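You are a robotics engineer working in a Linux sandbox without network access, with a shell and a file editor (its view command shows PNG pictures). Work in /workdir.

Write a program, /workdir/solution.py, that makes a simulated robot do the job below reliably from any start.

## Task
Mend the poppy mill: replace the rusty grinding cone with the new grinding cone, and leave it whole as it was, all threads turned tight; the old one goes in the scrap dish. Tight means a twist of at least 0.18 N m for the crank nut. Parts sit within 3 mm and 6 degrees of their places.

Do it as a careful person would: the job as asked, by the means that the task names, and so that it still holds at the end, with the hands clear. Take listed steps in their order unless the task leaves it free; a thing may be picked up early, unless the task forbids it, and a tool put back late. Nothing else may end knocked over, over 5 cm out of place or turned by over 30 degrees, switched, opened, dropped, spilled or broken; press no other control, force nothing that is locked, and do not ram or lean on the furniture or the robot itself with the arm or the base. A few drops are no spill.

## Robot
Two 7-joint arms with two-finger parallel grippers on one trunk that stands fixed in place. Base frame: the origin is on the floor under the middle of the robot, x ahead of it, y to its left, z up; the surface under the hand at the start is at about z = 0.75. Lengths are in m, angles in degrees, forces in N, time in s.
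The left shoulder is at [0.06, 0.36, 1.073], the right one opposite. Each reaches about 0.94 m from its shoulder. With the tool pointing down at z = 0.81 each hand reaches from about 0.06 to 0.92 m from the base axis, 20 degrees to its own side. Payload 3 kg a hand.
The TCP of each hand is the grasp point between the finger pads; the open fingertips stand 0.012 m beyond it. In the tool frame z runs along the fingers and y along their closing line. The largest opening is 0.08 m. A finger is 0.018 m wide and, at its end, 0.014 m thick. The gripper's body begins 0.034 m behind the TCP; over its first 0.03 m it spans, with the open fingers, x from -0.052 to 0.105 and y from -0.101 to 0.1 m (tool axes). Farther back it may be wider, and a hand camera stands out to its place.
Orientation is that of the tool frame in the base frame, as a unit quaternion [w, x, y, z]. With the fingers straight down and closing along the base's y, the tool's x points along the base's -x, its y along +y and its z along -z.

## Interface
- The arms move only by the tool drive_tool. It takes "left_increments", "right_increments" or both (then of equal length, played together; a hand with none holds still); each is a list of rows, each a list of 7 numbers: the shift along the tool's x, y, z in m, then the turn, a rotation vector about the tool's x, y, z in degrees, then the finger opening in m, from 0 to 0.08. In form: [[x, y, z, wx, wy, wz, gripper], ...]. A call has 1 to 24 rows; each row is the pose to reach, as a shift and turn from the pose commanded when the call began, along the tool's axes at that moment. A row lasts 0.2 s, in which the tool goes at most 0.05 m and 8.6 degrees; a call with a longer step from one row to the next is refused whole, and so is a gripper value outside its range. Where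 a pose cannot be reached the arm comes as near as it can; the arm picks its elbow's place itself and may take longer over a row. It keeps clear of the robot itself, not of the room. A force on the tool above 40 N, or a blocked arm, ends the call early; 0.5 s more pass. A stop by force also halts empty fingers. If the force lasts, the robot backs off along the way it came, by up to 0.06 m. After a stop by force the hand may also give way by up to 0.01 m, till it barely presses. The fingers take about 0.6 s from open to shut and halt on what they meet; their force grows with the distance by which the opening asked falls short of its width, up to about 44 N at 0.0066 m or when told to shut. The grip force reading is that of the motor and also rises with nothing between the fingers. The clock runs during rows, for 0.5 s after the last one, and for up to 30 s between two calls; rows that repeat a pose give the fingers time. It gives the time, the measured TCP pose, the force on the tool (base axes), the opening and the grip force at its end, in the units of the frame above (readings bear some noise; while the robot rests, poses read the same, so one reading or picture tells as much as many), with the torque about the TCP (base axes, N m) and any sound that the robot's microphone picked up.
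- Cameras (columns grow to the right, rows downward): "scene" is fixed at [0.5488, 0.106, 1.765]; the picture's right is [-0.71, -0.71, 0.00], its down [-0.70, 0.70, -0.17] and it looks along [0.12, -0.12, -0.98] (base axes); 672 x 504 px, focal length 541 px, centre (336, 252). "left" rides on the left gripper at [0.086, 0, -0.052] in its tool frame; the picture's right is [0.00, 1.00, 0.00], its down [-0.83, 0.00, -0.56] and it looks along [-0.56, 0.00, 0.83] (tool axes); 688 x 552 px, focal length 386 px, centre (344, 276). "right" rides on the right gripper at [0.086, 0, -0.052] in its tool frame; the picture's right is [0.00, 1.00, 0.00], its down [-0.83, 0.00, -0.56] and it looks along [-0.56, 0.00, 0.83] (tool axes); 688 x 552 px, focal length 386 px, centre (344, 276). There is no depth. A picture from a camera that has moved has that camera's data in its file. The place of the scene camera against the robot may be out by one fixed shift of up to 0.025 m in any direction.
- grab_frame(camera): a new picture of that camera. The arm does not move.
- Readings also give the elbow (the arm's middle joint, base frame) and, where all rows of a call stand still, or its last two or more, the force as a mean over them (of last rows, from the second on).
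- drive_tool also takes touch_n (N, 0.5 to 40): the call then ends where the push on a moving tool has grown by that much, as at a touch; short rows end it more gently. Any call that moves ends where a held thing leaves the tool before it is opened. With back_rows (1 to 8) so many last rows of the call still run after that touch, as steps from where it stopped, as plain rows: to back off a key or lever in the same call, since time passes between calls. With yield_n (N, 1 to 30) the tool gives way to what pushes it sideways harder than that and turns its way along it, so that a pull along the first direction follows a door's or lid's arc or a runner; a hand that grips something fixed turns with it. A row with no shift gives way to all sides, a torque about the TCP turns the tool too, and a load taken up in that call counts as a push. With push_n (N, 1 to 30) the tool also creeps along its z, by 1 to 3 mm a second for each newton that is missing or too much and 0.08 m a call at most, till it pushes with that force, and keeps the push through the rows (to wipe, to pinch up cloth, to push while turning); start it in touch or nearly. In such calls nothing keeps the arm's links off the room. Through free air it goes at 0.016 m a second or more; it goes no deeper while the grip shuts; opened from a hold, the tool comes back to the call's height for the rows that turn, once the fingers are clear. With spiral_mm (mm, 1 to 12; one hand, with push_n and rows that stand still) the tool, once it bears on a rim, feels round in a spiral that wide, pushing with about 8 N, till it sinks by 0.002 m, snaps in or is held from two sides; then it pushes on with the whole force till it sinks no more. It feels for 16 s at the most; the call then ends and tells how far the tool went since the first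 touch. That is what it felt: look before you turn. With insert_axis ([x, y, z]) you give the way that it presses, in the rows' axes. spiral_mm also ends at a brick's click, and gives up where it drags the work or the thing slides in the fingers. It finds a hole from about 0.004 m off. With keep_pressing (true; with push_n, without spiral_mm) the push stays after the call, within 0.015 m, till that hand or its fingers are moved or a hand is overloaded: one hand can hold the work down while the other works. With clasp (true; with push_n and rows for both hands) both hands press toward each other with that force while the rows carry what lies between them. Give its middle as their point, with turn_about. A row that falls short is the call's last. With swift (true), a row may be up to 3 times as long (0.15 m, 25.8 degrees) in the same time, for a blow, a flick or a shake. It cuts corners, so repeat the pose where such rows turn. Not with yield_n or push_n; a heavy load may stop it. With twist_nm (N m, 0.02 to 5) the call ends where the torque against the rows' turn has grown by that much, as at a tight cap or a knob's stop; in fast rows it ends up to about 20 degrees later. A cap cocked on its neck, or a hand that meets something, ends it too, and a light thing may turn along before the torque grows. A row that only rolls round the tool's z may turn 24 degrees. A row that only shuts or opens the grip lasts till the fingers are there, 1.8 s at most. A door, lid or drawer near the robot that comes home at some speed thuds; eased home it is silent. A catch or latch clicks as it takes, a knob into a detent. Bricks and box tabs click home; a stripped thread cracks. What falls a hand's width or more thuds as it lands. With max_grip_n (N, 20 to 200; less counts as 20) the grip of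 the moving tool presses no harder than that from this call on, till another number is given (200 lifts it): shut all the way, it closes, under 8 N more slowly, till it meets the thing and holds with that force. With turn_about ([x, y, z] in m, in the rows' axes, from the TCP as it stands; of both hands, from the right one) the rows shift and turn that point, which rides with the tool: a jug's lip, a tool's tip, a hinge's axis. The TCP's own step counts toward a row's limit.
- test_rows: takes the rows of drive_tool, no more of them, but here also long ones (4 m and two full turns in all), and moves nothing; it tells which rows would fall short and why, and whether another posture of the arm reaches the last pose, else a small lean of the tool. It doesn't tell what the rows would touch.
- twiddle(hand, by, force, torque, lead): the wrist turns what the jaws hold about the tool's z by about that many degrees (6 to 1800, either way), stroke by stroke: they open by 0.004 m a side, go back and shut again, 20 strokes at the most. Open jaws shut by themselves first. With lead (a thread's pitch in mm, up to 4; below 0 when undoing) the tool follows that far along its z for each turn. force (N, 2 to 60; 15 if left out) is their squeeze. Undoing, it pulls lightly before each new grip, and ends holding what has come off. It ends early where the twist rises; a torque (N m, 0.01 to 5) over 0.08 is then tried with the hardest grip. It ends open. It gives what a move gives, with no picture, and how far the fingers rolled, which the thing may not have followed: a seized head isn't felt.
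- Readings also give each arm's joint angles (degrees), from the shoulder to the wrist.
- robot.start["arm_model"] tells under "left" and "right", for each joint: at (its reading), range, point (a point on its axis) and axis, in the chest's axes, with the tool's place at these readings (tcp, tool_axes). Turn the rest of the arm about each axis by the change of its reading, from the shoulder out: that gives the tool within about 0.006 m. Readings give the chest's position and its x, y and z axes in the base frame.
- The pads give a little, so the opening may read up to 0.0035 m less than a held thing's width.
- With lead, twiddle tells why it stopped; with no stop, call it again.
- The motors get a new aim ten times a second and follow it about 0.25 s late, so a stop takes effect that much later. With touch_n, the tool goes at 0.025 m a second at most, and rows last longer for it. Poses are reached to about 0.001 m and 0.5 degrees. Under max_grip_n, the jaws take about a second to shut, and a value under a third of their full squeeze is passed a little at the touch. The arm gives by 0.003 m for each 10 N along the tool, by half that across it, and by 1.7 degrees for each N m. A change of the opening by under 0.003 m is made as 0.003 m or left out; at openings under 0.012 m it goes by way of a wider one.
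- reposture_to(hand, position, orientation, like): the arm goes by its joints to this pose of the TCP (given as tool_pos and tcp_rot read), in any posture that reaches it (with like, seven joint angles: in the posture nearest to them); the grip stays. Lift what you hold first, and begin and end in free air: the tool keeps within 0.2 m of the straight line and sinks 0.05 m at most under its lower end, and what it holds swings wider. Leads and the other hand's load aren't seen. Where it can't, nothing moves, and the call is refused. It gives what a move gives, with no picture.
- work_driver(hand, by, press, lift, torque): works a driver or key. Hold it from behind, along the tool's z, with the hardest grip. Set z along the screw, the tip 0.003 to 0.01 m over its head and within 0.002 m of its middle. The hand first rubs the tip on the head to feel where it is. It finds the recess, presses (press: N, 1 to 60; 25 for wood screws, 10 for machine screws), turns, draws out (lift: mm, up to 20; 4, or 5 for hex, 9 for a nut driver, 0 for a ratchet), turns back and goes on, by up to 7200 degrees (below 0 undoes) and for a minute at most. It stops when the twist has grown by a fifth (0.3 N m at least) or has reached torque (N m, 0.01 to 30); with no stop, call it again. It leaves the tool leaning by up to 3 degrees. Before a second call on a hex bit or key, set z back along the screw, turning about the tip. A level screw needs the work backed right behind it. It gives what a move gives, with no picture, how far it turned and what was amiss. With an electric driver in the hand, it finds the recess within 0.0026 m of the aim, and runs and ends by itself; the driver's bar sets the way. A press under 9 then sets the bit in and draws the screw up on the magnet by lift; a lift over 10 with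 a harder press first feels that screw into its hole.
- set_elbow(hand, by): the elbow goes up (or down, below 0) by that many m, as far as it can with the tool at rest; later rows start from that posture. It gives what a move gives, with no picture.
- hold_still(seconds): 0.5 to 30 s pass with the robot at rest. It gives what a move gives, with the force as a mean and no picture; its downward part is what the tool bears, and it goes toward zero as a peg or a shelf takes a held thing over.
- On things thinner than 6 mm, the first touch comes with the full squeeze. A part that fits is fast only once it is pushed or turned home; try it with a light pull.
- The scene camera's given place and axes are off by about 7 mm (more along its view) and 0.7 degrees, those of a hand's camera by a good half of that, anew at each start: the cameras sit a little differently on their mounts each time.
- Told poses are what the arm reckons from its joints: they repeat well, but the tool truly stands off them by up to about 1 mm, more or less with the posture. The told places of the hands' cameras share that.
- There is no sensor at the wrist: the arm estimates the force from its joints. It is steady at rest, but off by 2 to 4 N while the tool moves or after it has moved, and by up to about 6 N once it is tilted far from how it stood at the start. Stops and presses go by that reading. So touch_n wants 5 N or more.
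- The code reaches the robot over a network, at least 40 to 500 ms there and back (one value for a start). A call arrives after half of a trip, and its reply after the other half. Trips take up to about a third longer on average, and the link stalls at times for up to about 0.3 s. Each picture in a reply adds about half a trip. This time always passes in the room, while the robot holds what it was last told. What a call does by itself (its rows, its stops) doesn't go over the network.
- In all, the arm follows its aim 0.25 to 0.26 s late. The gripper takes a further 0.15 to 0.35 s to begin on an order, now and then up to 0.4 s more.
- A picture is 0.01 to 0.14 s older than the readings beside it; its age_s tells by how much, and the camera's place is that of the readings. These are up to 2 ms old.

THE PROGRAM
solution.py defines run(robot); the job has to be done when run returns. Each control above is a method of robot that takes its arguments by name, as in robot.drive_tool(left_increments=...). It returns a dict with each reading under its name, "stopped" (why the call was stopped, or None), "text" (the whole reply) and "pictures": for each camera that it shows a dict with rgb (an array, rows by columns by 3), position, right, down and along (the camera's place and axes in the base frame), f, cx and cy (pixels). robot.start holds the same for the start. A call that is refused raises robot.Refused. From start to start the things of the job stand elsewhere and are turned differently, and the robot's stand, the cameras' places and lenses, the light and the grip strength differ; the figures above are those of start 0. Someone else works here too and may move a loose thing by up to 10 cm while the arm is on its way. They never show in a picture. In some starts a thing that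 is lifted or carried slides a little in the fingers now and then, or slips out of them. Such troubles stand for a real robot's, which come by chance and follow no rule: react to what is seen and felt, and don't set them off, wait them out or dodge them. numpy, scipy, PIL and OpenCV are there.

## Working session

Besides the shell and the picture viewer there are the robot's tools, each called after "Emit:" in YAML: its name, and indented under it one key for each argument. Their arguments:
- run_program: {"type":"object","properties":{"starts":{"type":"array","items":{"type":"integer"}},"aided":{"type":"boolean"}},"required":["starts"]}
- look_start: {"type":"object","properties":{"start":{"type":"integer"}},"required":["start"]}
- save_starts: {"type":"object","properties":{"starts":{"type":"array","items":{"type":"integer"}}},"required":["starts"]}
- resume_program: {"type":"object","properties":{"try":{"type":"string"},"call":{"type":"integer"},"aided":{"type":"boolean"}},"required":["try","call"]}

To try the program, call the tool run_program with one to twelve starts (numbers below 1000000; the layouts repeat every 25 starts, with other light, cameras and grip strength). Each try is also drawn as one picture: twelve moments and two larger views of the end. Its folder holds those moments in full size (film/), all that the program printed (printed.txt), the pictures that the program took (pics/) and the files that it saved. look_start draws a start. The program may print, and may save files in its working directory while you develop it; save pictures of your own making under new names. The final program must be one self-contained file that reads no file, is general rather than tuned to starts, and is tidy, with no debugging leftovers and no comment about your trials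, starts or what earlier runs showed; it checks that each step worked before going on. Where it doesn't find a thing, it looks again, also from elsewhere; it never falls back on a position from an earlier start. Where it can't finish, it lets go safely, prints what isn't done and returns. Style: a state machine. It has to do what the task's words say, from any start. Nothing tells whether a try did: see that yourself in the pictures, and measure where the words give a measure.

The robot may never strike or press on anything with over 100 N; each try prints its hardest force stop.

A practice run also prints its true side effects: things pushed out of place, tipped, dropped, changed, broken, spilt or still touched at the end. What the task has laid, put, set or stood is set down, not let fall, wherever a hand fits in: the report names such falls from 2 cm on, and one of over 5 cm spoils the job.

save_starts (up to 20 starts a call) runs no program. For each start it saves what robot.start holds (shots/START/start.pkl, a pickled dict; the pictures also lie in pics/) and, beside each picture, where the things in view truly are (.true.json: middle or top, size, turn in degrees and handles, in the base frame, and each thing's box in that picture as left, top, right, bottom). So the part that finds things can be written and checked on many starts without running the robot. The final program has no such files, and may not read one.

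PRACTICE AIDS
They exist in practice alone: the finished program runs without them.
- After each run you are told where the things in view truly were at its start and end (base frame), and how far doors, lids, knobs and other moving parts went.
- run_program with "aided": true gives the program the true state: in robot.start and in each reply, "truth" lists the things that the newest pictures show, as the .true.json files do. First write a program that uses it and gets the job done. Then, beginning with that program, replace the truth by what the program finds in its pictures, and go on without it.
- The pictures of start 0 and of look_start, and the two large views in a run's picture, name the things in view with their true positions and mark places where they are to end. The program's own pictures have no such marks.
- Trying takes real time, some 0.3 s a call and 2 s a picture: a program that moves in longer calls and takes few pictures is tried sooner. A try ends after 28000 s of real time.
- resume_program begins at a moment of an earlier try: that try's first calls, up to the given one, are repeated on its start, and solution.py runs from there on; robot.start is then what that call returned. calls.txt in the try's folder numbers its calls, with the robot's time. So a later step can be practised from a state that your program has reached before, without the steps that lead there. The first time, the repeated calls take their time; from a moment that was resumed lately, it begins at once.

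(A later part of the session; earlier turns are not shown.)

```bash
cd /workdir/dev/src; cat 00_head* 10_geom* 20_shape*
```

```text
"""Mends the poppy mill: a new grinding cone goes in, the rusty one goes to the scrap dish.

Things are found by fitting edge models of them to the pictures. A state machine takes the parts off and puts
them back one by one; it looks before each grasp and each fit, and checks each step before the next.
"""

import copy
import itertools

import cv2
import numpy as np
from scipy.spatial.transform import Rotation

MM = 0.001
UP = np.array([0.0, 0.0, 1.0])


# ---------------------------------------------------------------- geometry

def vec(*values):
    return np.array(values, float)


def unit(v):
    return v / max(np.linalg.norm(v), 1e-12)


def span(a, b):
    """Distance between two places, seen from above."""
    return float(np.hypot(a[0] - b[0], a[1] - b[1]))


def wrap(degrees, period=360.0):
    return (degrees + period / 2) % period - period / 2


def turn(rotvec):
    """Rotation matrix of a rotation vector in degrees."""
    return cv2.Rodrigues(np.radians(np.asarray(rotvec, float)))[0]


def turn_of(matrix):
    return Rotation.from_matrix(matrix).as_rotvec(degrees=True)


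def about_z(degrees):
    return turn([0, 0, degrees])


def angle_between(a, b):
    return float(np.degrees(np.arctan2(np.linalg.norm(np.cross(a, b)), a @ b)))


def swing(a, b):
    """The shortest rotation that takes the direction a to b."""
    axis = np.cross(a, b)
    if np.linalg.norm(axis) < 1e-9:
        axis = np.cross(a, [0.36, 0.8, 0.48])
    return turn(unit(axis) * angle_between(a, b))


def grid(*axes):
    return np.stack(np.meshgrid(*axes, indexing="ij"), axis=-1).reshape(-1, len(axes)).astype(float)


def ticks(half, step):
    n = int(round(half / step))
    return np.arange(-n, n + 1) * step


class Pose:
    def __init__(self, p=(0, 0, 0), R=None):
        self.p = np.array(p, float)
        self.R = np.eye(3) if R is None else np.array(R, float)

    def __matmul__(self, other):
        return Pose(self.p + self.R @ other.p, self.R @ other.R)

    def __call__(self, points):
        return np.asarray(points, float) @ self.R.T + self.p

    def inverse(self):
        return Pose(-self.R.T @ self.p, self.R.T)

    def shifted(self, by):
        return Pose(self.p + by, self.R)

    def raised(self, by):
        return self.shifted(UP * by)

    def at_height(self, z):
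        return self.raised(z - self.p[2])

    def turned(self, degrees):
        """Turned about the vertical through its origin."""
        return Pose(self.p, about_z(degrees) @ self.R)

    def nudged(self, step):
        """Shifted (m) and turned (degrees) along and about its own axes."""
        return self @ Pose(step[:3], turn(step[3:6]))

    @property
    def axis(self):
        return self.R[:, 2]

    @property
    def yaw(self):
        x = swing(self.axis, UP) @ self.R[:, 0]
        return float(np.degrees(np.arctan2(x[1], x[0])))

    @property
    def tilt(self):
        return angle_between(self.axis, UP)


# ---------------------------------------------------------------- shapes (built in mm, kept in m)

class Shape:
    """A rigid thing: the edges that pictures show of it, and the convex solids that it fills."""

    def __init__(self):
        self.points, self.tangents, self.weights = np.zeros((0, 3)), np.zeros((0, 3)), np.zeros(0)
        self.normals, self.offsets, self.firsts = np.zeros((0, 3)), np.zeros(0), []
        self.rounds = []

    def edges(self, points, tangents, weight):
        self.points = np.vstack([self.points, points * MM])
        self.tangents = np.vstack([self.tangents, np.broadcast_to(tangents, points.shape)])
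        self.weights = np.append(self.weights, np.full(len(points), float(weight)))
        return self

    def circle(self, r, z, n, at=(0, 0), arc=(0, 360), weight=1):
        a = np.radians(arc[0] + (np.arange(n) + 0.5) * (arc[1] - arc[0]) / n)
        points = np.c_[at[0] + r * np.cos(a), at[1] + r * np.sin(a), np.full(n, z)]
        return self.edges(points, np.c_[-np.sin(a), np.cos(a), np.zeros(n)], weight)

    def line(self, a, b, n, weight=1):
        a, b = vec(*a), vec(*b)
        return self.edges(a + np.outer((np.arange(n) + 0.5) / n, b - a), unit(b - a), weight)

    def rectangle(self, half_x, half_y, z, n, corner, weight=1):
        for s in (-1, 1):
            self.line((corner - half_x, s * half_y, z), (half_x - corner, s * half_y, z), n, weight)
            self.line((s * half_x, corner - half_y, z), (s * half_x, half_y - corner, z), n, weight)
        return self

    def solid(self, normals, offsets):
        lengths = np.linalg.norm(normals, axis=1)
        self.firsts.append(len(self.offsets))
        self.normals = np.vstack([self.normals, normals / lengths[:, None]])
        self.offsets = np.append(self.offsets, offsets / lengths * MM)
        return self

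    def box(self, a, b):
        return self.solid(np.vstack([np.eye(3), -np.eye(3)]), np.r_[np.maximum(a, b), -np.minimum(a, b)])

    def round(self, r0, z0, r1, z1, n=0, at=(0, 0), weight=1):
        """A solid of revolution, with n edge points on each side of its outline."""
        slope = (r1 - r0) / (z1 - z0)
        a = np.radians(np.arange(0, 360, 22.5))
        sides = np.c_[np.cos(a), np.sin(a), np.full(len(a), -slope)]
        if n:
            self.rounds.append((r0 * MM, z0 * MM, r1 * MM, z1 * MM, n, vec(*at) * MM, weight))
        return self.solid(np.vstack([sides, UP, -UP]), np.r_[0.98 * r0 - slope * z0 + sides[:, :2] @ at, z1, -z0])

    def wall(self, r0, z0, r1, z1, thickness):
        """A round wall, hollow within; the radii are those of its inner face."""
        slope = (r1 - r0) / (z1 - z0)
        for a in np.arange(0, 360, 22.5):
            faces = [vec(-1, 0, slope), vec(1, 0, -slope), vec(-0.2, 1, 0), vec(-0.2, -1, 0), UP, -UP]
            inner = r0 - slope * z0
            self.solid(np.array(faces) @ about_z(a).T, vec(-inner, inner + thickness, 0, 0, z1, -z0))
        return self

    def distance(self, points):
        """Distance of each point from the solids, on the safe side; below zero within them."""
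        return np.maximum.reduceat(points @ self.normals.T - self.offsets, self.firsts, axis=1).min(axis=1)

    def last_hit(self, starts, ends):
        """How far along each line (0 to 1) it last leaves a solid; 0 where it meets none."""
        room = self.offsets - 0.3 * MM - starts @ self.normals.T
        rate = (ends - starts) @ self.normals.T
        t = room / np.where(np.abs(rate) < 1e-12, 1e-12, rate)
        enter = np.maximum.reduceat(np.where(rate < -1e-12, t, 0), self.firsts, axis=1)
        leave = np.minimum.reduceat(np.where(rate >= -1e-12, t, 1), self.firsts, axis=1)
        return np.where(np.maximum(enter, 0) < leave, np.minimum(leave, 1), 0).max(axis=1)

    def hides(self, points, eye):
        return self.last_hit(points, eye) > 0 if self.firsts else np.zeros(len(points), bool)

    def outline(self, eye):
        """Points, tangents and weights of the edges that an eye sees; all in the shape's own frame."""
        points, tangents, weights = [self.points], [self.tangents], [self.weights]
        for r0, z0, r1, z1, n, at, weight in self.rounds:
            away = eye[:2] - at
            cosine = (r0 + (r1 - r0) / (z1 - z0) * (eye[2] - z0)) / max(np.linalg.norm(away), 1e-9)
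            for s in (-1, 1) if abs(cosine) < 0.9 else ():
                a = np.arctan2(away[1], away[0]) + s * np.arccos(cosine)
                out = vec(np.cos(a), np.sin(a))
                low, high = np.r_[at + r0 * out, z0], np.r_[at + r1 * out, z1]
                points.append(low + np.outer((np.arange(n) + 0.5) / n, high - low))
                tangents.append(np.tile(unit(high - low), (n, 1)))
                weights.append(np.full(n, float(weight)))
        points = np.vstack(points)
        seen = ~self.hides(points, eye)
        return points[seen], np.vstack(tangents)[seen], np.concatenate(weights)[seen]


def pad_edges(gap):
    """The dark finger pads in the tool's frame, as the hand's camera sees them."""
    shape = Shape()
    for s in (-1, 1):
        y = s * (gap / 2 / MM + vec(1.5, 2, 6.5, 7.88, 8.98))
        shape.line((9.89, y[1], 8.65), (9.89, y[3], 8.65), 8).line((9.89, y[4], -4), (9.89, y[4], 8), 10)
        shape.line((7, y[3], -6.22), (-6, y[3], -6.22), 10).line((-7.4, y[0], -6.22), (-7.4, y[2], -6.22), 8)
        shape.line((9.89, y[1], -6.22), (9.89, y[2], -6.22), 4, 0.5)
    return shape


def finger_boxes(gap):
    """Opposite corners (mm) of the boxes that the fingers fill in the tool's frame."""
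    half = gap / 2 / MM
    return [(vec(-8.5, s * (half + inner), low), vec(10.5, s * (half + outer), high)) for s in (-1, 1)
            for inner, outer, low, high in ((0, 14.5, -7, 9.5), (8, 26, -20, -6), (14, 32, -34, -20))]


def fingers_shape(gap):
    """The room that the fingers take up, with points all over them."""
    shape, half = Shape(), gap / 2 / MM
    for s in (-1, 1):
        for inner, outer, low, high in ((0, 14, -7, 12), (8, 24, -20, -7), (14, 30, -34, -20)):
            a, b = vec(-9, s * (half + inner), low), vec(9, s * (half + outer), high)
            shape.box(a, b).edges(grid(np.linspace(a[0], b[0], 3), np.linspace(a[1], b[1], 3), [high]), UP, 0)
    return shape


def palm_shape():
    shape = Shape().box((-52, -101, -150), (105, 101, -34))
    return shape.edges(grid(np.linspace(-52, 105, 7), np.linspace(-101, 101, 9), [-34, -64]), UP, 0)


def mill_shape():
    """The mill without its loose parts: origin under the spindle, x toward the crank's side of the bridge."""
    shape = Shape().circle(57.93, 104.93, 56).circle(54.85, 104.93, 56).circle(57.98, 99.3, 56)
    shape.rectangle(74.85, 74.85, 7.4, 8, 8, 0.5).rectangle(61.85, 61.85, 58, 8, 8, 0.5)
    shape.box((-74, -74, 0), (74, 74, 7.4)).box((-61.5, -61.5, 0), (61.5, 61.5, 58)).round(26, 58, 26, 76)
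    shape.wall(23.8, 76, 55.2, 101, 3).wall(55.2, 99.6, 55.2, 105, 1.5).round(4, 60, 4, 140)
    for s in (-1, 1):
        shape.box((s * 58, -8, 98), (s * 76, 8, 105)).round(3, 105, 2, 114, at=(s * 67, 0))
        shape.line((s * 76, -8, 105), (s * 76, 8, 105), 3, 0).circle(1.7, 114, 2, (s * 67, 0), weight=0)
    return shape.circle(2.7, 140, 8, weight=0)


def dish_shape():
    shape = Shape().rectangle(54.6, 54.6, 17, 10, 16).rectangle(51.8, 51.8, 17.6, 10, 16, 0.5)
    for k, at in enumerate(((39, 39), (-39, 39), (-39, -39), (39, -39))):
        shape.circle(15.6, 17, 4, at, (90 * k, 90 * k + 90))
    for s in (-1, 1):
        shape.box((s * 52, -50, 0), (s * 54, 50, 17)).box((-50, s * 52, 0), (50, s * 54, 17))
    return shape.box((-50, -50, 0), (50, 50, 4))


def cone_shape():
    shape = Shape().circle(8.35, 44, 28).circle(9, 43.2, 20).circle(4.5, 43.6, 20).circle(12, 22, 20).circle(21, 0.2, 36)
    return shape.round(8.97, 22, 8.97, 43.2, 8).round(9, 43.2, 8.4, 43.85).round(21, 0.2, 12, 22, 4, weight=0.5)


def bridge_shape():
    shape = Shape().circle(4.45, 9, 16).circle(4.45, 0, 16).box((-67, -11, 0), (67, 11, 9))
    for s in (-1, 1):
        for z in (0, 9):
            shape.line((-66, s * 11.05, z), (66, s * 11.05, z), 16, 0.6)
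            shape.circle(11, z, 10, (s * 67, 0), (-90 * s, 180 - 90 * s)).circle(3.45, z, 12, (s * 67, 0))
        shape.round(11, 0, 11, 9, at=(s * 67, 0))
    return shape


def crank_shape():
    shape = Shape().circle(10.35, 14, 32).circle(11, 13.2, 24).circle(4.5, 13.6, 16).circle(11, 0.5, 24)
    shape.round(11, 0.5, 11, 13.2, 4).round(11, 13.2, 10.4, 13.85).box((10, -6.5, 0.3), (89, 6.5, 4))
    for s in (-1, 1):
        shape.line((13, s * 7, 3.8), (70, s * 7, 3.8), 14).line((13, s * 5.75, 5), (70, s * 5.75, 5), 7)
    shape.circle(11.8, 13, 8, (82, 0), weight=0).circle(11.8, 35, 8, (82, 0), weight=0).circle(7, 0.3, 4, (82, 0), weight=0)
    shape.circle(7.7, 42, 16, (82, 0)).round(11.8, 13, 11.8, 35, 7, (82, 0))
    return shape.round(11.8, 35, 7.8, 42, 2, (82, 0)).round(7.5, 6, 11.8, 13, 2, (82, 0))


def nut_shape():
    shape = Shape().circle(13.72, 16, 36).circle(4.25, 16, 16).circle(13.8, 6, 36).circle(4.25, 0, 16)
    return shape.round(13.75, 6, 13.75, 16, 4).round(7.2, 0, 7.2, 6, 2).circle(7.2, 0, 20)


PALM, MILL, DISH = palm_shape(), mill_shape(), dish_shape()
CONE, BRIDGE, CRANK, NUT = cone_shape(), bridge_shape(), crank_shape(), nut_shape()
BOARD = Shape().rectangle(340, 165, -1, 16, 10).box((-340, -165, -12), (340, 165, -1))
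```

```bash
cd /workdir/dev/src; cat 30_view* 40_find*
```

```text
# ---------------------------------------------------------------- pictures

def sample(image, uv):
    """Bilinear look-up at pixel places of shape (rows, columns, 2); zero outside the picture."""
    uv = uv.astype(np.float32, copy=False)
    if not uv.size:
        return np.zeros(uv.shape[:2] + image.shape[2:], np.float32)
    return np.concatenate([cv2.remap(image, uv[i:i + 30000], None, cv2.INTER_LINEAR) for i in range(0, len(uv), 30000)])


def told_camera(picture):
    u, _, v = np.linalg.svd(np.c_[picture["right"], picture["down"], picture["along"]])
    return Pose(picture["position"], u @ v)


class View:
    """One picture with its camera; that of a hand also knows where the tool and its fingers stood."""

    def __init__(self, picture, camera, tool=None, gap=0.0):
        self.rgb = np.asarray(picture["rgb"], np.float32)
        self.smooth = cv2.GaussianBlur(self.rgb, (0, 0), 0.7)
        self.camera, self.tool, self.gap = camera, tool, gap
        self.f = float(picture["f"])
        self.centre = vec(picture["cx"] - 0.5, picture["cy"] - 0.5)
        self.size = vec(self.rgb.shape[1], self.rgb.shape[0])
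        self.free = np.ones(self.rgb.shape[:2], np.float32)
        self.bare, self.fields = self, {}

    def masked(self):
        """The same view with the fingers blanked out; it keeps this one as bare."""
        view = copy.copy(self)
        view.bare, view.free, view.fields = self, self.free.copy(), {}
        for a, b in finger_boxes(self.gap):
            corners = self.project(self.tool(grid(*zip(a, b)) * MM))
            cv2.fillConvexPoly(view.free, cv2.convexHull(np.round(corners).astype(np.int32)), 0)
        return view

    def project(self, points, camera=None):
        camera = camera or self.camera
        q = (points - camera.p) @ camera.R
        return self.centre + self.f * q[..., :2] / np.maximum(q[..., 2:], 1e-3)

    def ground(self, uv, z):
        """Where the rays of these pixels meet the level plane at height z."""
        xy = (np.asarray(uv, float) - self.centre) / self.f
        rays = np.concatenate([xy, np.ones(xy.shape[:-1] + (1,))], axis=-1) @ self.camera.R.T
        return self.camera.p + rays * (z - self.camera.p[2]) / rays[..., 2:]

    def pixel(self, point):
        """The width that a pixel covers at that point."""
        return float(np.linalg.norm(point - self.camera.p)) / self.f

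    def sees(self, points, others=()):
        uv = self.project(points)
        seen = ((uv > 3) & (uv < self.size - 4)).all(axis=1) & (sample(self.free, uv[None])[0] > 0.9)
        for shape, pose in others:
            back = pose.inverse()
            seen &= ~shape.hides(back(points), back(self.camera.p))
        return seen

    def edges(self, shape, pose):
        """The shape's outline from here: points in its own frame, their pixels, pixel normals and weights."""
        points, tangents, weights = shape.outline(pose.inverse()(self.camera.p))
        uv = self.project(pose(points))
        along = self.project(pose(points + 0.1 * MM * tangents)) - uv
        along /= np.maximum(np.linalg.norm(along, axis=1, keepdims=True), 1e-9)
        return points, uv, np.c_[-along[:, 1], along[:, 0]], weights

    def field(self, blur):
        """Edge direction at each pixel as cosine and sine of twice its angle, fading where the edge is faint."""
        if 0 not in self.fields:
            image = np.log(cv2.GaussianBlur(self.rgb, (0, 0), 1.0) + 40)
            gx, gy = (cv2.Sobel(image, -1, *d, scale=0.125) for d in ((1, 0), (0, 1)))
            xx, yy, xy = (gx * gx).mean(axis=2), (gy * gy).mean(axis=2), (gx * gy).mean(axis=2)
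            self.fields[0] = np.dstack([xx - yy, 2 * xy]) * (self.free / (xx + yy + 0.012 ** 2))[..., None]
        if blur not in self.fields:
            self.fields[blur] = cv2.GaussianBlur(self.fields[0], (0, 0), blur)
        return self.fields[blur]

    def agreement(self, uv, normals, blur=0):
        """From -1 to 1 for each place: how well the picture shows an edge with that normal there."""
        field = sample(self.field(blur), uv)
        x, y = normals.astype(np.float32).T
        return field[..., 0] * (x * x - y * y) + field[..., 1] * (2 * x * y)

    def edge_offsets(self, uv, normals, reach):
        """Distance along each normal to the likeliest edge within reach, and how clear that edge is."""
        steps = np.arange(-reach - 1, reach + 1.01, 0.5)
        line = uv[:, None] + steps[None, :, None] * normals[:, None]
        side = np.c_[-normals[:, 1], normals[:, 0]][:, None]
        profile = sum(sample(self.smooth, line + k * side) for k in (-1.2, 0, 1.2)) / 3
        slope = np.linalg.norm(profile[:, 2:] - profile[:, :-2], axis=2)
        contrast = (slope / (profile[:, 1:-1].mean(axis=2) + 40))[:, 1:-1]
        middle = slope[:, 1:-1]
        clear = ((middle >= slope[:, :-2]) & (middle > slope[:, 2:])) * contrast / (contrast + 0.06)
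        rows = np.arange(len(uv))
        best = (clear * np.exp(-0.5 * (steps[2:-2] / (0.8 * reach)) ** 2)).argmax(axis=1)
        a, b, c = (slope[rows, best + k] for k in range(3))
        fraction = np.clip(0.5 * (a - c) / np.minimum(a - 2 * b + c, -1e-6), -0.5, 0.5)
        return steps[2:-2][best] + 0.5 * fraction, clear[rows, best] ** 2

    def colour(self, points, others=()):
        """The median colour at those of the points that are in sight, or None."""
        points = points[self.sees(points, others)]
        return np.median(sample(self.smooth, self.project(points)[None])[0], axis=0) if len(points) else None


def sweep(view, shape, pose, shifts, blur=0):
    """How well the shape's edges agree with the picture, for each shift of its pose."""
    points, _, normals, weights = view.edges(shape, pose)
    q = ((pose(points) - view.camera.p) @ view.camera.R).astype(np.float32)
    moves = (shifts @ view.camera.R).astype(np.float32)
    scale = np.float32(view.f) / np.maximum(q[:, 2] + moves[:, 2:], np.float32(1e-3))
    uv = np.dstack([(q[:, k] + moves[:, k:k + 1]) * scale + np.float32(view.centre[k]) for k in (0, 1)])
    return view.agreement(uv, normals, blur) @ (weights / max(weights.sum(), 1)).astype(np.float32)


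def support(views, shape, pose, others=()):
    """From 0 to 1: how much of the shape's outline the pictures show at this pose."""
    found = total = 0.0
    for view in views:
        points, uv, normals, weights = view.edges(shape, pose)
        seen = view.sees(pose(points), others)
        near = uv[None] + vec(-0.8, 0, 0.8)[:, None, None] * normals[None]
        found += np.clip(view.agreement(near, normals).max(axis=0), -0.3, 0.8) / 0.8 @ (weights * seen)
        total += max(weights @ seen, 0.6 * weights.sum())
    return found / max(total, 1e-9)


def adjust(poses, spreads, sightings, reaches):
    """Moves the poses till the pictures' edges fit; spreads tell how far each may be off (m, degrees).

    sightings(poses) lists what is seen as (view, camera, shape, pose, things in the way).
    """
    spreads = np.concatenate(spreads)
    free = np.flatnonzero(spreads)
    x = np.zeros(len(spreads))

    def moved(x):
        return [pose.nudged((x * spreads)[6 * i:6 * i + 6]) for i, pose in enumerate(poses)]

    for reach in reaches:
        probes = [sightings(moved(x + 0.01 * np.eye(len(x))[k])) for k in free]
        hessian, gradient = np.eye(len(free)), -x[free]
        for i, (view, camera, shape, pose, others) in enumerate(sightings(moved(x))):
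            view.camera = camera
            edges = view.edges(shape, pose)
            seen = view.sees(pose(edges[0]), others)
            if not seen.any():
                continue
            points, uv, normals, weights = (a[seen] for a in edges)
            offsets, clear = view.edge_offsets(uv, normals, reach)
            weights = 2 * weights * clear / (1 + (offsets / (0.4 * reach)) ** 2) ** 2
            slopes = np.array([((view.project(probe[i][3](points), probe[i][1]) - uv) * normals).sum(axis=1) / 0.01
                               for probe in probes])
            hessian += (slopes * weights) @ slopes.T
            gradient += (slopes * weights) @ offsets
        x[free] += np.linalg.solve(hessian, gradient)
    return moved(x)


def spread(level, height, tilt, yaw):
    return vec(level * MM, level * MM, height * MM, tilt, tilt, yaw)


def refine(views, shape, pose, spreads, others=(), reaches=(5, 4, 3, 2, 2), pivot=None):
    """The pose that fits the views best; it moves along and about the axes of the pivot."""
    pivot = pivot or Pose(pose.p)
    rest = pivot.inverse() @ pose
    return adjust([pivot], [spreads], lambda moved: [(v, v.camera, shape, moved[0] @ rest, others) for v in views],
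                  reaches)[0] @ rest


def hunt(view, shape, poses, radius, keep, coarse=2.0):
    """The best of the given poses, each shifted over the level within radius: a list of (score, pose)."""
    found = []
    for pose in poses:
        step = coarse * view.pixel(pose.p)
        tiles = int(np.ceil(radius / (45 * step)))
        half = radius / tiles
        shifts = grid(ticks(half, step), ticks(half, step), [0])
        for middle in grid(*2 * [np.linspace(half - radius, radius - half, tiles)], [0]):
            uv = view.project(pose.p + middle)
            if (uv < -130).any() or (uv > view.size + 130).any():
                continue
            scores = sweep(view, shape, pose.shifted(middle), shifts, coarse / 2 if coarse > 1.2 else 0)
            for _ in range(min(keep, 3)):
                best = scores.argmax()
                found.append((float(scores[best]), pose.shifted(middle + shifts[best])))
                scores[np.abs(shifts - shifts[best]).max(axis=1) < 4.5 * step] = -1
    return distinct(found, shape, keep, 4 * coarse * view.pixel(poses[0].p))


def distinct(found, shape, keep, apart):
    """The best finds that don't repeat each other."""
    kept, probe = [], shape.points[::max(1, len(shape.points) // 16)]
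    for score, pose in sorted(found, key=lambda find: -find[0]):
        if all(np.linalg.norm(pose(probe) - other(probe), axis=1).max() > apart for _, other in kept):
            kept.append((score, pose))
            if len(kept) == keep:
                break
    return kept


# ---------------------------------------------------------------- finding things

def calibrate_eye(view):
    """The true place of a hand's camera in the tool's frame, from where it shows the finger pads."""
    pads, told = pad_edges(view.gap), view.camera
    shifts = grid(ticks(12 * MM, 0.6 * MM), ticks(12 * MM, 0.6 * MM), ticks(16 * MM, 1.6 * MM)) @ told.R.T
    shift = shifts[sweep(view, pads, view.tool, shifts, 1.2).argmax()]
    camera = adjust([told.shifted(-shift)], [spread(4, 4, 0.1, 0.4)],
                    lambda moved: [(view, moved[0], pads, view.tool, ())], (5, 4, 3, 2))[0]
    view.camera = camera
    return view.tool.inverse() @ camera, support([view], pads, view.tool)


def blobs(view, mask, z, width):
    """Places at height z where the mask fills a patch about that wide, the fullest first."""
    size = width / view.pixel(view.ground(view.centre, z))
    full = cv2.GaussianBlur(mask.astype(np.float32), (0, 0), size / 3)
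    rows, columns = np.nonzero((full >= cv2.dilate(full, np.ones((int(size), int(size))))) & (full > 0.15))
    order = np.argsort(-full[rows, columns])[:8]
    return view.ground(np.c_[columns, rows][order], z)


def fit_mill(view, guess, radius):
    """The whole mill near a guess: its pose, with x toward the crank's knob, and how well that fits."""
    rim = Shape().circle(57.9, 104.9, 48).circle(54.9, 104.9, 48, weight=0.5)
    pose = hunt(view, rim, [guess], radius, 1, 1.5)[0][1]
    pose = refine([view], rim, pose, spread(5, 10, 0, 0))
    shifts = grid(*2 * [ticks(2 * view.pixel(pose.p), view.pixel(pose.p))], [0])
    scores = {yaw: sum(sweep(view, shape, pose.turned(yaw).raised(z * MM), shifts, 1.0).max()
                       for shape, z in ((MILL, 0), (BRIDGE, 105), (CRANK, 114))) for yaw in range(0, 360, 3)}
    pose = pose.turned(max(scores, key=scores.get))
    pose = adjust([pose], [spread(5, 10, 0, 3)], lambda moved: whole_mill(view, view.camera, moved[0]), (4, 3, 2))[0]
    return pose, np.mean([support([view], *seen[2:]) for seen in whole_mill(view, view.camera, pose)])


def whole_mill(view, camera, mill):
    stack = [(MILL, mill), (BRIDGE, mill.raised(105 * MM)), (CRANK, mill.raised(114 * MM)), (NUT, mill.raised(128 * MM))]
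    return [(view, camera, shape, pose, stack[i + 1:]) for i, (shape, pose) in enumerate(stack)]


def find_mill(view, z):
    red, green, blue = view.smooth.transpose(2, 0, 1)
    places = blobs(view, (blue > 1.5 * red + 4) & (blue > 1.15 * green), z + 0.095, 0.11)
    fits = [fit_mill(view, Pose(place).at_height(z), 0.035) for place in places if in_workspace(place)]
    return max(fits, key=lambda fit: fit[1], default=(None, 0.0))


def measure_mill(views, eye, mill):
    """The hand's camera and the mill, fitted together to views from several sides."""
    def sightings(poses):
        seen = [(view.bare, view.tool @ poses[0], pad_edges(view.gap), view.tool, ()) for view in views]
        return seen + [sight for view in views for sight in whole_mill(view, view.tool @ poses[0], poses[1])[:2]]

    shifts = grid(ticks(7 * MM, 0.7 * MM), ticks(7 * MM, 0.7 * MM), ticks(4 * MM, MM))
    scores = sum(sweep(view, *sight[2:4], shifts, 1.0) for view in views for sight in whole_mill(view, view.camera, mill))
    mill = mill.shifted(shifts[scores.argmax()])
    return adjust([eye, mill], [spread(1.5, 1.5, 0.1, 0.3), spread(3, 3, 0, 2)], sightings, (4, 3, 3, 2, 2))


def follow_mill(view, mill, others):
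    """The mill near where it stood, behind those other things: its pose and how well that fits."""
    shifts = grid(ticks(7 * MM, 0.5 * MM), ticks(7 * MM, 0.5 * MM), [0])
    pushed = mill.shifted(shifts[sweep(view, MILL, mill, shifts, 1.0).argmax()])
    poses = [refine([view], MILL, pose, spread(1, 0.2, 0, 0.5), others, (3, 3, 2)) for pose in (mill, pushed)]
    fits = [(pose, support([view], MILL, pose, others)) for pose in poses]
    return fits[1] if fits[1][1] > fits[0][1] + 0.08 else fits[0]


def calibrate_scene(view, seen, mill):
    """The true place of the scene camera, which shows the mill as if it stood at seen."""
    camera = mill @ seen.inverse() @ view.camera
    return adjust([camera], [spread(4, 4, 0.2, 0.5)], lambda moved: whole_mill(view, moved[0], mill), (3, 2, 2))[0]


def find_board(view, mill):
    pose = hunt(view, BOARD, [mill.turned(yaw) for yaw in ticks(3, 1)], 0.08, 1, 1.5)[0][1]
    return refine([view], BOARD, pose, spread(4, 0, 0, 1), reaches=(4, 3, 2))


def find_dish(view, z):
    pale = view.smooth.min(axis=2)
    white = (pale > 0.7 * view.smooth.max(axis=2)) & (pale > 0.8 * np.percentile(pale, 98))
    fits = [fit_dish(view, Pose(place).at_height(z), 0.03) for place in blobs(view, white, z + 0.01, 0.1)
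            if in_workspace(place)]
    return max(fits, key=lambda fit: fit[1], default=(None, 0.0))


def fit_dish(view, guess, radius, others=()):
    fits = []
    for _, pose in hunt(view, DISH, [guess.turned(yaw) for yaw in range(-45, 45, 6)], radius, 3, 3.0):
        pose = refine([view], DISH, pose, spread(6, 4, 0, 4), others, (7, 5, 4, 3, 2))
        floor = view.colour(pose(grid(ticks(0.036, 0.012), ticks(0.036, 0.012), [0.004])), others)
        if floor is not None and floor.min() > max(0.55 * floor.max(), 90):
            fits.append((pose, support([view], DISH, pose, others)))
    return max(fits, key=lambda fit: fit[1], default=(None, 0.0))


def in_workspace(place):
    return 0.3 < place[0] < 1.0 and abs(place[1]) < 0.7
```

```bash
cd /workdir/dev/src; cat 50_arm* 60_plan*
```

```text
# ---------------------------------------------------------------- the arms

FLIP = Pose(R=np.diag([-1.0, 1.0, -1.0]))
HAND_LENGTH, WRIST_OFFSET, ARM_LENGTH = 0.207, 0.088, 0.713
WRIST_RANGE = (-197, 103)
THREAD_PITCH = 1.25 * MM


class Slipped(Exception):
    """The held part is no longer in the fingers."""


class Blocked(Exception):
    """A move met something, or fell short of its aim."""


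class Stuck(Exception):
    """The job can't be taken further."""


def pointing_down(place, yaw):
    return Pose(place, about_z(yaw)) @ FLIP


def lean_of(tool):
    return (tool @ FLIP).tilt


def backed(tool, by):
    return tool.nudged(vec(0, 0, -by, 0, 0, 0))


class Arm:
    """One arm. aim is the pose last commanded, pose the one last measured; hold is the held part in the tool's frame."""

    def __init__(self, robot, side):
        self.robot, self.side = robot, side
        model = robot.start["arm_model"][side]
        self.shoulder = vec(*robot.start["chest position"]) + model["point"][0]
        self.sense = float(np.sign(self.shoulder[1]))
        self.rest = pointing_down(vec(0.40, 0.46 * self.sense, 1.08), 0)
        self.read(robot.start)
        self.aim, self.opening = self.pose, min(self.gap, 0.08)
        self.part = self.hold = self.eye = None
        self.mount = self.pose.inverse() @ told_camera(robot.start["pictures"][side])
        self.calibrate(robot.start["pictures"][side])

    def read(self, reply):
        w, x, y, z = reply[self.side + "_tcp_rot"]
        self.pose = Pose(reply[self.side + "_tool_pos"], Rotation.from_quat([x, y, z, w]).as_matrix())
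        self.gap, self.joints = reply[self.side + "_finger_gap"], reply[self.side + "_joint angles"]

    def calibrate(self, picture):
        eye, quality = calibrate_eye(View(picture, told_camera(picture), self.pose, self.gap))
        self.eye = eye if quality > 0.7 else None

    def look(self):
        picture = self.robot.grab_frame(camera=self.side)["pictures"][self.side]
        self.pose = told_camera(picture) @ self.mount.inverse()
        if self.eye is None:
            self.calibrate(picture)
        return View(picture, self.pose @ (self.eye or self.mount), self.pose, self.gap).masked()

    def bearing(self, place):
        return float(np.degrees(np.arctan2(place[1] - self.shoulder[1], place[0] - self.shoulder[0])))

    def wrist(self, tool):
        """About where the last joint stands for this pose."""
        return wrap(self.sense * ((tool @ FLIP).yaw - self.bearing(tool.p)) + 45) - 45

    def reaches(self, tool):
        joint = backed(tool, HAND_LENGTH).p - self.shoulder
        along = joint @ tool.axis
        stretch = np.hypot(np.linalg.norm(joint - along * tool.axis) - WRIST_OFFSET, along)
        return 0.3 < stretch < ARM_LENGTH and WRIST_RANGE[0] < self.wrist(tool) < WRIST_RANGE[1]

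    def within_reach(self, tool):
        """The pose, drawn in toward the shoulder if it lies too far out."""
        toward = unit((self.shoulder - tool.p) * (1, 1, 0))
        drawn = (tool.shifted(toward * by) for by in np.arange(0, 0.4, 2 * MM))
        return next((pose for pose in drawn if self.reaches(pose)), tool)

    def between(self, start, end, shares):
        """Poses on the way, with the yaw going the way round that the wrist can."""
        a, b = start @ FLIP, end @ FLIP
        yaw = self.sense * (self.wrist(end) - self.wrist(start)) + self.bearing(end.p) - self.bearing(start.p)
        leans = [turn_of(swing(UP, pose.axis)) for pose in (a, b)]
        return [Pose(a.p + t * (b.p - a.p), turn(leans[0] + t * (leans[1] - leans[0])) @ about_z(a.yaw + t * yaw)) @ FLIP
                for t in shares], abs(yaw) + np.linalg.norm(leans[1] - leans[0])

    def drive(self, rows, **options):
        """Plays rows of drive_tool; tells whether they were stopped."""
        start, last = self.aim, np.asarray(rows[-1], float)
        reply = self.robot.drive_tool(**{self.side + "_increments": np.asarray(rows, float).tolist()}, **options)
        self.read(reply)
        self.aim, self.opening = start.nudged(last), last[6]
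        stopped, short = reply["stopped"] or "", "out of reach" in reply["text"]
        if "row's line" in stopped and np.linalg.norm(last[3:6]) < 0.01:
            way = unit(self.aim.p - start.p)
            self.aim = start.shifted(way * ((self.pose.p - start.p) @ way))
        elif stopped or short or "push_n" in options:
            short &= np.linalg.norm(self.pose.p - self.aim.p) > 3 * MM or \
                np.linalg.norm(turn_of(self.pose.R.T @ self.aim.R)) > 2
            self.aim = self.pose
        if self.part and ("left the tool" in stopped or self.gap < 0.6 * self.part.width):
            raise Slipped
        if short or stopped and not {"touch_n", "twist_nm", "push_n"} & set(options):
            raise Blocked
        return bool(stopped)

    def go(self, goal, step=0.04, opening=None, settle=0, **options):
        """A straight move, step metres to the row; tells whether it was stopped."""
        opening = self.opening if opening is None else opening
        angle = self.between(self.aim, goal, ())[1]
        n = int(max(np.linalg.norm(goal.p - self.aim.p) / step, angle / 8)) + 1
        poses = self.between(self.aim, goal, np.arange(1, n + 1) / n)[0] + [goal] * settle
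        for i in range(0, len(poses), 21):
            steps = [self.aim.inverse() @ pose for pose in poses[i:i + 21]]
            if self.drive([np.r_[s.p, turn_of(s.R), opening] for s in steps], **options):
                return True
        return False

    def unwind(self):
        """Turns the elbow back to its plain place, with the hand staying where it is."""
        x, y, z, w = Rotation.from_matrix(self.aim.R).as_quat().tolist()
        like = [-self.sense * self.bearing(self.aim.p), 0, 0, 120, 0, 60, self.wrist(self.aim)]
        self.read(self.robot.reposture_to(hand=self.side, position=self.aim.p.tolist(), orientation=[w, x, y, z], like=like))

    def rise_to(self, z):
        if z > self.aim.p[2] + MM:
            self.go(self.within_reach(self.aim.at_height(z)))

    def place_exactly(self, goal):
        """A short move that also makes up for what the arm stands off its aim."""
        offset = np.clip(self.aim.p - self.pose.p, -2 * MM, 2 * MM)
        self.go(goal.shifted(offset), 0.015, settle=1)

    def feel(self, shift, force=8, step=4 * MM):
        """Moves slowly till it touches something; tells how much of the way was left."""
        goal, left = self.aim.shifted(shift), np.linalg.norm(shift)
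        while self.go(goal, step, touch_n=force):
            before, left = left, float((goal.p - self.aim.p) @ unit(shift))
            if before - left < 1.5 * MM or left < 4 * MM:
                return left
        return 0.0

    def grip(self, opening):
        self.drive([[0, 0, 0, 0, 0, 0, opening]])

    def let_go(self, opening):
        self.part = self.hold = None
        self.grip(opening)

    def spiral(self):
        """Presses down lightly and feels round till the held part sinks."""
        down = (self.aim.R.T @ -UP).tolist()
        self.drive(2 * [[0, 0, 0, 0, 0, 0, self.opening]], push_n=5, spiral_mm=3, insert_axis=down)

    def twiddle(self, degrees, torque):
        """Turns a nut along its thread, clockwise as seen from above; tells whether the twist rose to that torque."""
        lead = float(np.sign(degrees)) * THREAD_PITCH / MM
        reply = self.robot.twiddle(hand=self.side, by=degrees, force=25, torque=torque, lead=lead)
        self.read(reply)
        self.aim, self.opening = self.pose, 0.0 if reply[self.side + "_grasp_force"] > 5 else self.gap
        return "rose to the torque" in reply["text"]


# ---------------------------------------------------------------- the parts and where the hands fit in

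SPINDLE_TIP = 0.140
BOARD_THICKNESS = 0.012
HOVER = 0.045


class Part:
    """A loose part. Heights are over its own foot; seat is that of its foot on the mill."""

    def __init__(self, name, shape, seat, width, grip, depth, middle, period=None, colour=None):
        self.name, self.shape, self.period, self.colour = name, shape, period, colour
        self.seat, self.width, self.grip, self.depth = seat * MM, width * MM, grip * MM, depth * MM
        self.middle = vec(*middle) * MM
        self.pose = self.last_seen = None
        self.spurned = []


def make_parts():
    return (Part("crank nut", NUT, 128, 27.2, 14, 4, (0, 0, 9), None, lambda r, g, b: max(r, g, b) < 0.42),
            Part("crank", CRANK, 114, 22, 14, 5, (41, 0, 12), 360),
            Part("bearing bridge", BRIDGE, 105, 22, 10.5, 4, (0, 0, 4.5), 180),
            Part("rusty grinding cone", CONE, 60, 18, 39, 10, (0, 0, 16), None, lambda r, g, b: r > 1.4 * g or r < 0.15),
            Part("new grinding cone", CONE, 60, 18, 39, 10, (0, 0, 16), None, lambda r, g, b: r < 1.75 * g))


def gap_between(shape, pose, others):
    """About the least distance between a shape and any of the others."""
    least, points, back = 1.0, pose(shape.points), pose.inverse()
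    for other, at in others:
        theirs = at(other.points)
        if (theirs.min(axis=0) - points.max(axis=0))[:2].max() < 0.04 > (points.min(axis=0) - theirs.max(axis=0))[:2].max():
            least = min(least, other.distance(at.inverse()(points)).min(), shape.distance(back(theirs)).min())
    return least


class Bench:
    """What is known of the things on the table."""

    def __init__(self):
        self.parts = self.nut, self.crank, self.bridge, self.rusty, self.new = make_parts()
        self.mill = self.board = self.dish = None

    @property
    def table(self):
        return self.mill.p[2] - BOARD_THICKNESS

    def things(self, *without):
        fixed = [(MILL, self.mill), (BOARD, self.board), (DISH, self.dish)]
        loose = [(part.shape, part.pose) for part in self.parts if part not in without]
        return [(shape, pose) for shape, pose in fixed + loose if pose]

    def home(self, part):
        return self.mill.raised(part.seat)

    def move_mill(self, mill):
        for part in self.parts:
            if self.on_spindle(part):
                part.pose = mill @ self.mill.inverse() @ part.pose
        self.mill = mill

    def on_spindle(self, part):
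        return bool(part.pose) and span(part.pose.p, self.mill.p) < 5 * MM and part.pose.tilt < 15 \
            and part.pose.p[2] < self.mill.p[2] + SPINDLE_TIP

    def at_home(self, part):
        home = self.home(part)
        return self.on_spindle(part) and abs(part.pose.p[2] - home.p[2]) < 2 * MM and part.pose.tilt < 4 \
            and (not part.period or abs(wrap(part.pose.yaw - home.yaw, part.period)) < 4)

    def in_dish(self, part):
        return np.abs(self.dish.inverse()(part.pose(part.middle))[:2]).max() < 0.04

    def clear_of_mill(self, part):
        return gap_between(part.shape, part.pose, [(MILL, self.mill)]) > 0.005

    def ground(self, place):
        """Height of the table, board or dish at a place."""
        if self.dish and np.abs(self.dish.inverse()(place)[:2]).max() < 0.05:
            return self.dish.p[2] + 4 * MM
        return self.mill.p[2] if (np.abs(self.board.inverse()(place)[:2]) < (0.34, 0.165)).all() else self.table

    def room(self, shape, pose, *without):
        return min(gap_between(shape, pose, self.things(*without)), pose(shape.points)[:, 2].min() - self.table)

    def hand_room(self, tool, fingers, *without):
        return self.room(fingers, tool, *without), self.room(PALM, tool, *without)

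    def travel_height(self, arm, goal, opening):
        """The lowest height at which the hand and its load pass clear of everything on the way."""
        bodies = [(PALM, Pose()), (fingers_shape(max(opening, arm.gap)), Pose())]
        bodies += [(arm.part.shape, arm.hold)] if arm.part else []
        angle = arm.between(arm.aim, goal, ())[1]
        n = int(max(span(arm.aim.p, goal.p) / 0.02, angle / 12)) + 2
        way = arm.between(arm.aim, goal, np.linspace(0, 1, n))[0]
        top = self.mill.p[2] + 0.22
        z = min(arm.aim.p[2], goal.p[2])
        for tool in way:
            while z < top and min(self.room(shape, tool.at_height(z) @ offset) for shape, offset in bodies) < 0.011:
                z += 0.005
        return z

    def fitting(self, arm):
        """Where the tool holds its part just over the spindle's tip, or None if the arm can't."""
        over = self.mill.raised(SPINDLE_TIP + 0.008)
        tools = [over.turned(yaw) @ arm.hold.inverse() for yaw in range(0, 360, arm.part.period or 10)]
        tools = [tool for tool in tools if arm.reaches(tool) and lean_of(tool) < 35]
        return min(tools, key=lambda tool: abs(arm.wrist(tool) - arm.wrist(arm.aim)), default=None)

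    def sinking(self, arm, tool, depth):
        """How much of that depth the tool can sink before the hand is in the way."""
        fingers = fingers_shape(arm.part.width + 0.010)
        while depth > 0 and min(self.hand_room(tool.raised(-depth), fingers)) < 1.2 * MM:
            depth -= 0.5 * MM
        return depth

    def grasp_choices(self, part):
        """Tool poses that close across the part, each with a cost for being askew."""
        pose = part.pose
        if part.period:
            closings = [pose.R[:, 1], -pose.R[:, 1]]
        else:
            closings = [pose.R @ about_z(yaw - pose.yaw)[:, 1] for yaw in range(0, 360, 15)]
            level = unit(np.cross(UP, pose.axis))
            closings += [level, -level] if pose.tilt > 8 else []
        for closing in closings:
            down = unit(closing * closing[2] - UP)
            straight = [-pose.axis] if pose.tilt < 40 else []
            for along in straight + [turn(closing * pitch) @ down for pitch in (-40, -30, -20, -10, 10, 20, 30, 40, 0)]:
                tool = Pose(pose(UP * part.grip), np.c_[np.cross(closing, along), closing, along])
                if lean_of(tool) < 45:
                    yield 0.02 * lean_of(tool) + 0.05 * angle_between(-along, pose.axis), tool

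    def plan_grasp(self, part, arms):
        """The best of the arms' grasps as (arm, tool pose, opening), or None; the first arm is preferred."""
        choices = []
        for cost, tool in self.grasp_choices(part):
            for rank, arm in enumerate(arms):
                if arm.reaches(tool) and arm.reaches(backed(tool, HOVER)) and not any(
                        arm is other and np.abs(tool.R - failed.R).max() < 0.15 for other, failed in part.spurned):
                    turning = abs(arm.wrist(tool) - arm.wrist(arm.aim)) / 600 + abs(arm.wrist(tool) + 20) / 500
                    fitting = part.period and not arm.reaches(self.home(part) @ part.pose.inverse() @ tool)
                    choices.append((cost + turning + 0.6 * rank + 1.5 * bool(fitting), arm, tool))
        best, least = None, np.inf
        for cost, arm, tool in sorted(choices, key=lambda choice: choice[0]):
            if cost >= least:
                break
            for extra, penalty in ((0.020, 0.0), (0.009, 0.5)):
                cleared = self.clear_grasp(part, tool, part.width + extra)
                if cleared and cost + penalty + cleared[1] < least:
                    best, least = (arm, cleared[0], part.width + extra), cost + penalty + cleared[1]
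        return best

    def clear_grasp(self, part, tool, opening):
        """The grasp drawn back till the hand is clear, and a cost for what it lacks in depth and room; or None."""
        fingers = fingers_shape(opening)
        back = 0.0
        while back <= part.depth:
            grasp = backed(tool, back)
            tips, palm = self.hand_room(grasp, fingers, part)
            lack = 1.2 * MM - min(tips, palm, gap_between(PALM, grasp, [(part.shape, part.pose)]))
            if lack <= 0:
                if min(min(self.hand_room(backed(grasp, d), fingers, part)) for d in (0.012, 0.025, 0.04)) <= 0:
                    return None
                return grasp, 80 * back + 60 * max(0.0, 0.012 - palm)
            back += lack + 0.1 * MM
        return None

    def parking(self, arm, worker, scene):
        """Where the tool sets its part down on the free table, upright if it can, within the worker's reach."""
        part, spots = arm.part, []
        places = grid(self.mill.p[0] - np.arange(0.19, 0.30, 0.02), self.mill.p[1] + ticks(0.26, 0.02), [self.table])
        patch = grid(ticks(0.03, 0.01), ticks(0.03, 0.01), [0])
        colours = sample(scene.smooth, scene.project(places[:, None] + patch)) + 1
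        tints = colours / colours.sum(axis=2, keepdims=True)
        odd = (np.abs(tints - np.median(tints, axis=(0, 1))).sum(axis=2) > 0.12).mean(axis=1)
        for place, strange in zip(places, odd):
            spots.append((span(place, self.mill.p) + 0.3 * strange - 0.15 * worker.sense * (place[1] - self.mill.p[1]), place))
        others = [(shape, pose) for shape, pose in self.things(part) if shape is not BOARD]
        for tilt in range(0, 181, 10):
            for _, place in sorted(spots, key=lambda spot: spot[0])[:None if tilt == 0 else 40]:
                for tool in self.set_downs(arm, part, place, tilt):
                    pose = tool @ arm.hold
                    if arm.reaches(tool) and arm.reaches(tool.raised(0.15)) \
                            and worker.reaches(pointing_down(tool.raised(0.1).p, worker.bearing(tool.p))) \
                            and gap_between(part.shape, pose, others) > 0.039 \
                            and gap_between(part.shape, pose, [(BOARD, self.board)]) > 0.025 \
                            and self.room(PALM, tool, part) > (0.012 if tilt == 0 else 0.004):
                        return tool
        return None

    def set_downs(self, arm, part, place, tilt=0):
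        """Tool poses that rest the held part on a place, with its axis leaning by tilt at the most."""
        held = arm.aim @ arm.hold
        natural = Pose(R=(pointing_down(place, 0) @ arm.hold).R)
        righted = Pose(R=turn(turn_of(swing(natural.axis, UP)) * max(0.0, 1 - tilt / max(natural.tilt, 1e-6))) @ natural.R)
        if part.period and righted.tilt < 30:
            yaws = [self.home(part).yaw - righted.yaw + d for d in (0, 180, 90, -90, 45, -45, 135, -135)]
        else:
            yaws = [(arm.aim @ FLIP).yaw] * (held.tilt < 10) + [arm.bearing(place) + d for d in (0, -90, 90, 180)]
        for yaw in yaws:
            pose = righted.turned(yaw)
            pose = pose.shifted(place - vec(*pose(part.middle)[:2], pose(part.shape.points)[:, 2].min()))
            tool = pose @ arm.hold.inverse()
            if lean_of(tool) < 42:
                yield tool

    def scrapping(self, arm):
        """Where the tool sets its part down in the dish, leaning out where the arm is too short; or None."""
        toward = unit((arm.shoulder - self.dish.p) * (1, 1, 0))
        for inward, lean in ((0, 0), (0.012, 0), (0.012, 5), (0.015, 10), (0.015, 15)):
            place = self.dish.p + toward * inward + UP * (4 + 0.37 * lean) * MM
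            for tool in self.set_downs(arm, arm.part, place):
                tool = Pose(place, turn(np.cross(UP, toward) * lean)) @ tool.shifted(-place)
                if arm.reaches(tool) and arm.reaches(tool.raised(0.05)) and self.room(PALM, tool, arm.part) > 0.008:
                    return tool
        return None
```

```bash
cd /workdir/dev/src; cat 65_rec* 68_search*
```

```text
# ---------------------------------------------------------------- recognising the parts

SURE = 0.55


def has_colour(part, views, pose, others):
    """Whether the part's middle shows its colour at this pose."""
    core = pose(Shape().circle(7, part.middle[2] / MM, 12).points)
    for view in views if part.colour else ():
        colour = view.colour(core, others)
        if colour is not None and not part.colour(*(colour + 4) / np.percentile(view.rgb[::4, ::4], 95)):
            return False
    return True


def judge(part, views, pose, others):
    return support(views, part.shape, pose, others) - 0.3 * (not has_colour(part, views, pose, others))


def recognise(bench, part, views, guess, radius, loose=False):
    """The part near a guess of its pose: (how well it fits, pose). A loose guess may be off in height and tilt."""
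    others, found = bench.things(part), []
    guesses = [guess.turned(yaw) for yaw in (ticks(9, 1.5) if part.period else [0])]
    spreads = spread(4, 6, 6, 4) if loose else spread(4, 0.7, 0.7, 4)
    spreads[5] *= bool(part.period)
    for pose in [guess] + [pose for _, pose in hunt(views[-1], part.shape, guesses, radius, 3)]:
        pose = refine(views, part.shape, pose, spreads, others, pivot=Pose(pose(part.middle), pose.R))
        found.append((judge(part, views, pose, others), pose))
    return max(found, key=lambda find: find[0])


def recognise_on_spindle(bench, part, views):
    """The part at whatever height and turn it sits on the spindle: (how well it fits, pose)."""
    others, home, found = bench.things(part), bench.home(part), []
    heights = grid([0], [0], np.arange(-2 * MM, SPINDLE_TIP - part.seat + 2 * MM, 0.7 * MM))
    for yaw in np.arange(0, part.period or 1, 2):
        scores = sum(sweep(view, part.shape, home.turned(yaw), heights, 1.0) for view in views)
        found.append((scores.max(), home.turned(yaw).shifted(heights[scores.argmax()])))
    spreads = spread(0.5, 2, 1.5, 2 * bool(part.period))
    poses = [refine(views, part.shape, pose, spreads, others, (3, 2, 2))
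             for pose in [home] + [pose for _, pose in distinct(found, part.shape, 3, 2 * MM)]]
    return max(((judge(part, views, pose, others), pose) for pose in poses), key=lambda find: find[0])


def measure_hold(view, part, hold):
    """How the part sits in the fingers, where it last sat as hold: (how well it fits, hold)."""
    view, fingers = view.bare, [(fingers_shape(part.width + 1.5 * MM), view.tool)]
    pinched = UP * part.grip
    hold = hold.shifted(-hold(pinched) * (0, 1, 0))
    slides = grid(ticks(0.014, 0.5 * MM), [0], np.arange(-0.008, 0.016, 0.5 * MM))
    found = []
    for pitch in ticks(32, 4):
        swung = Pose(R=turn((0, pitch, 0))) @ hold
        scores = sweep(view, part.shape, view.tool @ swung, slides @ view.tool.R.T, 1.0)
        scores -= 0.001 * abs(pitch) + 3 * np.abs(slides[:, 0])
        found.append((scores.max(), swung.shifted(slides[scores.argmax()])))
    fits = []
    for _, guess in [(0, hold), found[len(found) // 2]] + distinct(found, part.shape, 3, 2 * MM):
        spreads = vec(1.5 * MM, 0.5 * MM, 0.3 * MM if guess is hold else MM, 0.4, 0.4, 1.5 * bool(part.period))
        pose = refine([view], part.shape, view.tool @ guess, spreads, fingers, (5, 3, 2, 2), view.tool)
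        new, quality = view.tool.inverse() @ pose, support([view], part.shape, pose, fingers)
        change = 0.006 * min(angle_between(new.axis, hold.axis), 12) + 6 * np.linalg.norm(new(pinched) - hold(pinched))
        fits.append((quality - change, quality, new))
    return max(fits, key=lambda fit: fit[0])[1:]


# ---------------------------------------------------------------- searching for a part that is lost

class Terrain:
    """The heights of what a part can come to rest on, around a place."""

    CELL, HALF = 2 * MM, 0.26

    def __init__(self, things, table, place):
        self.corner = place[:2] - self.HALF
        n = len(ticks(self.HALF, self.CELL))
        floor = grid(ticks(self.HALF, self.CELL), ticks(self.HALF, self.CELL), [table]) + place * (1, 1, 0)
        heights = np.zeros(len(floor))
        for shape, pose in things:
            corners, back = pose(shape.points), pose.inverse()
            near = ((floor > corners.min(axis=0) - 0.012) & (floor < corners.max(axis=0) + 0.012))[:, :2].all(axis=1)
            if near.any():
                tops = 0.3 * shape.last_hit(back(floor[near]), back(floor[near] + 0.3 * UP))
                heights[near] = np.maximum(heights[near], tops)
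        self.heights = (table + heights).reshape(n, n).T.astype(np.float32)

    def landings(self, points, places):
        """The places, each at the height at which points that are shifted there touch down."""
        cells = ((points[:, :2] - self.corner) / self.CELL).astype(np.float32) + (places[:, None, :2] / self.CELL).astype(np.float32)
        return np.c_[places[:, :2], (sample(self.heights, cells) - points[:, 2].astype(np.float32)).max(axis=1)]


def ways_to_lie(part, askew):
    """Turns in which the part lies on the flat, or else at any slant; its middle is at the origin."""
    if part.period:
        rolls = range(0, part.period, 30) if askew else range(0, part.period, 90)
        pitches = ticks(48, 12) if askew else [0]
        turns = [about_z(yaw) @ turn((0, pitch, 0)) @ turn((roll, 0, 0))
                 for yaw in range(0, part.period, 6 if askew else 3) for pitch in pitches for roll in rolls]
    else:
        tilts = range(15, 180, 15) if askew else (0, 90, 105, 180)
        turns = [about_z(yaw) @ turn((0, tilt, 0)) for tilt in tilts
                 for yaw in np.linspace(0, 360, 1 + int(26 * np.sin(np.radians(tilt))), endpoint=False)]
    return [Pose(-R @ part.middle, R) for R in turns]


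def spot(bench, part, view, place, radius, askew):
    """The likeliest poses of the part within radius of a place: a list of (how well it fits, pose)."""
    others = bench.things(part)
    spanning = (bench.crank.shape, bench.bridge.shape)
    grounds = [[thing for thing in others if thing[0] not in spanning]]
    grounds += [others] if askew and len(grounds[0]) < len(others) else []
    step = (5 if askew and part.period else 3) * view.pixel(place)
    places = grid(ticks(radius, step), ticks(radius, step), [0])
    places = places[np.linalg.norm(places, axis=1) <= radius] + place
    found = []
    for terrain in (Terrain(things, bench.table, place) for things in grounds):
        for way in ways_to_lie(part, askew):
            landings = terrain.landings(way(part.shape.points[::3]), places)
            start = way.shifted(landings[len(landings) // 2])
            scores = sweep(view, part.shape, start, landings - landings[len(landings) // 2], step / view.pixel(place) / 2)
            found.append((scores.max(), way.shifted(landings[scores.argmax()])))
    fits = []
    for _, pose in distinct(found, part.shape, 25, 6 * MM):
        pose = settle(part, [view], pose, others, askew)
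        fits.append((judge(part, [view], pose, others), pose))
    return distinct(fits, part.shape, 4, 6 * MM)


def settle(part, views, pose, others, askew):
    spreads = spread(4, 5, 6, 6) if askew else spread(4, 1, 1.5, 6)
    return refine(views, part.shape, pose, spreads, others, (8, 6, 4, 3, 2, 2), Pose(pose(part.middle)))


def changes(before, after, z, known):
    """Places at height z where the scene has changed, other than at known things; the clearest first."""
    ratio = np.log(cv2.GaussianBlur(after.rgb, (0, 0), 1.2) + 20) - np.log(cv2.GaussianBlur(before.rgb, (0, 0), 1.2) + 20)
    changed = (np.abs(ratio - np.median(ratio[::4, ::4], axis=(0, 1))).max(axis=2) > 0.14).astype(np.uint8)
    for shape, pose in known:
        outline = cv2.convexHull(np.round(after.project(pose(shape.points))).astype(np.int32))
        cv2.polylines(cv2.fillConvexPoly(changed, outline, 0), [outline], True, 0, 9)
    return [place for place in blobs(after, changed, z, 0.04) if in_workspace(place)]
```

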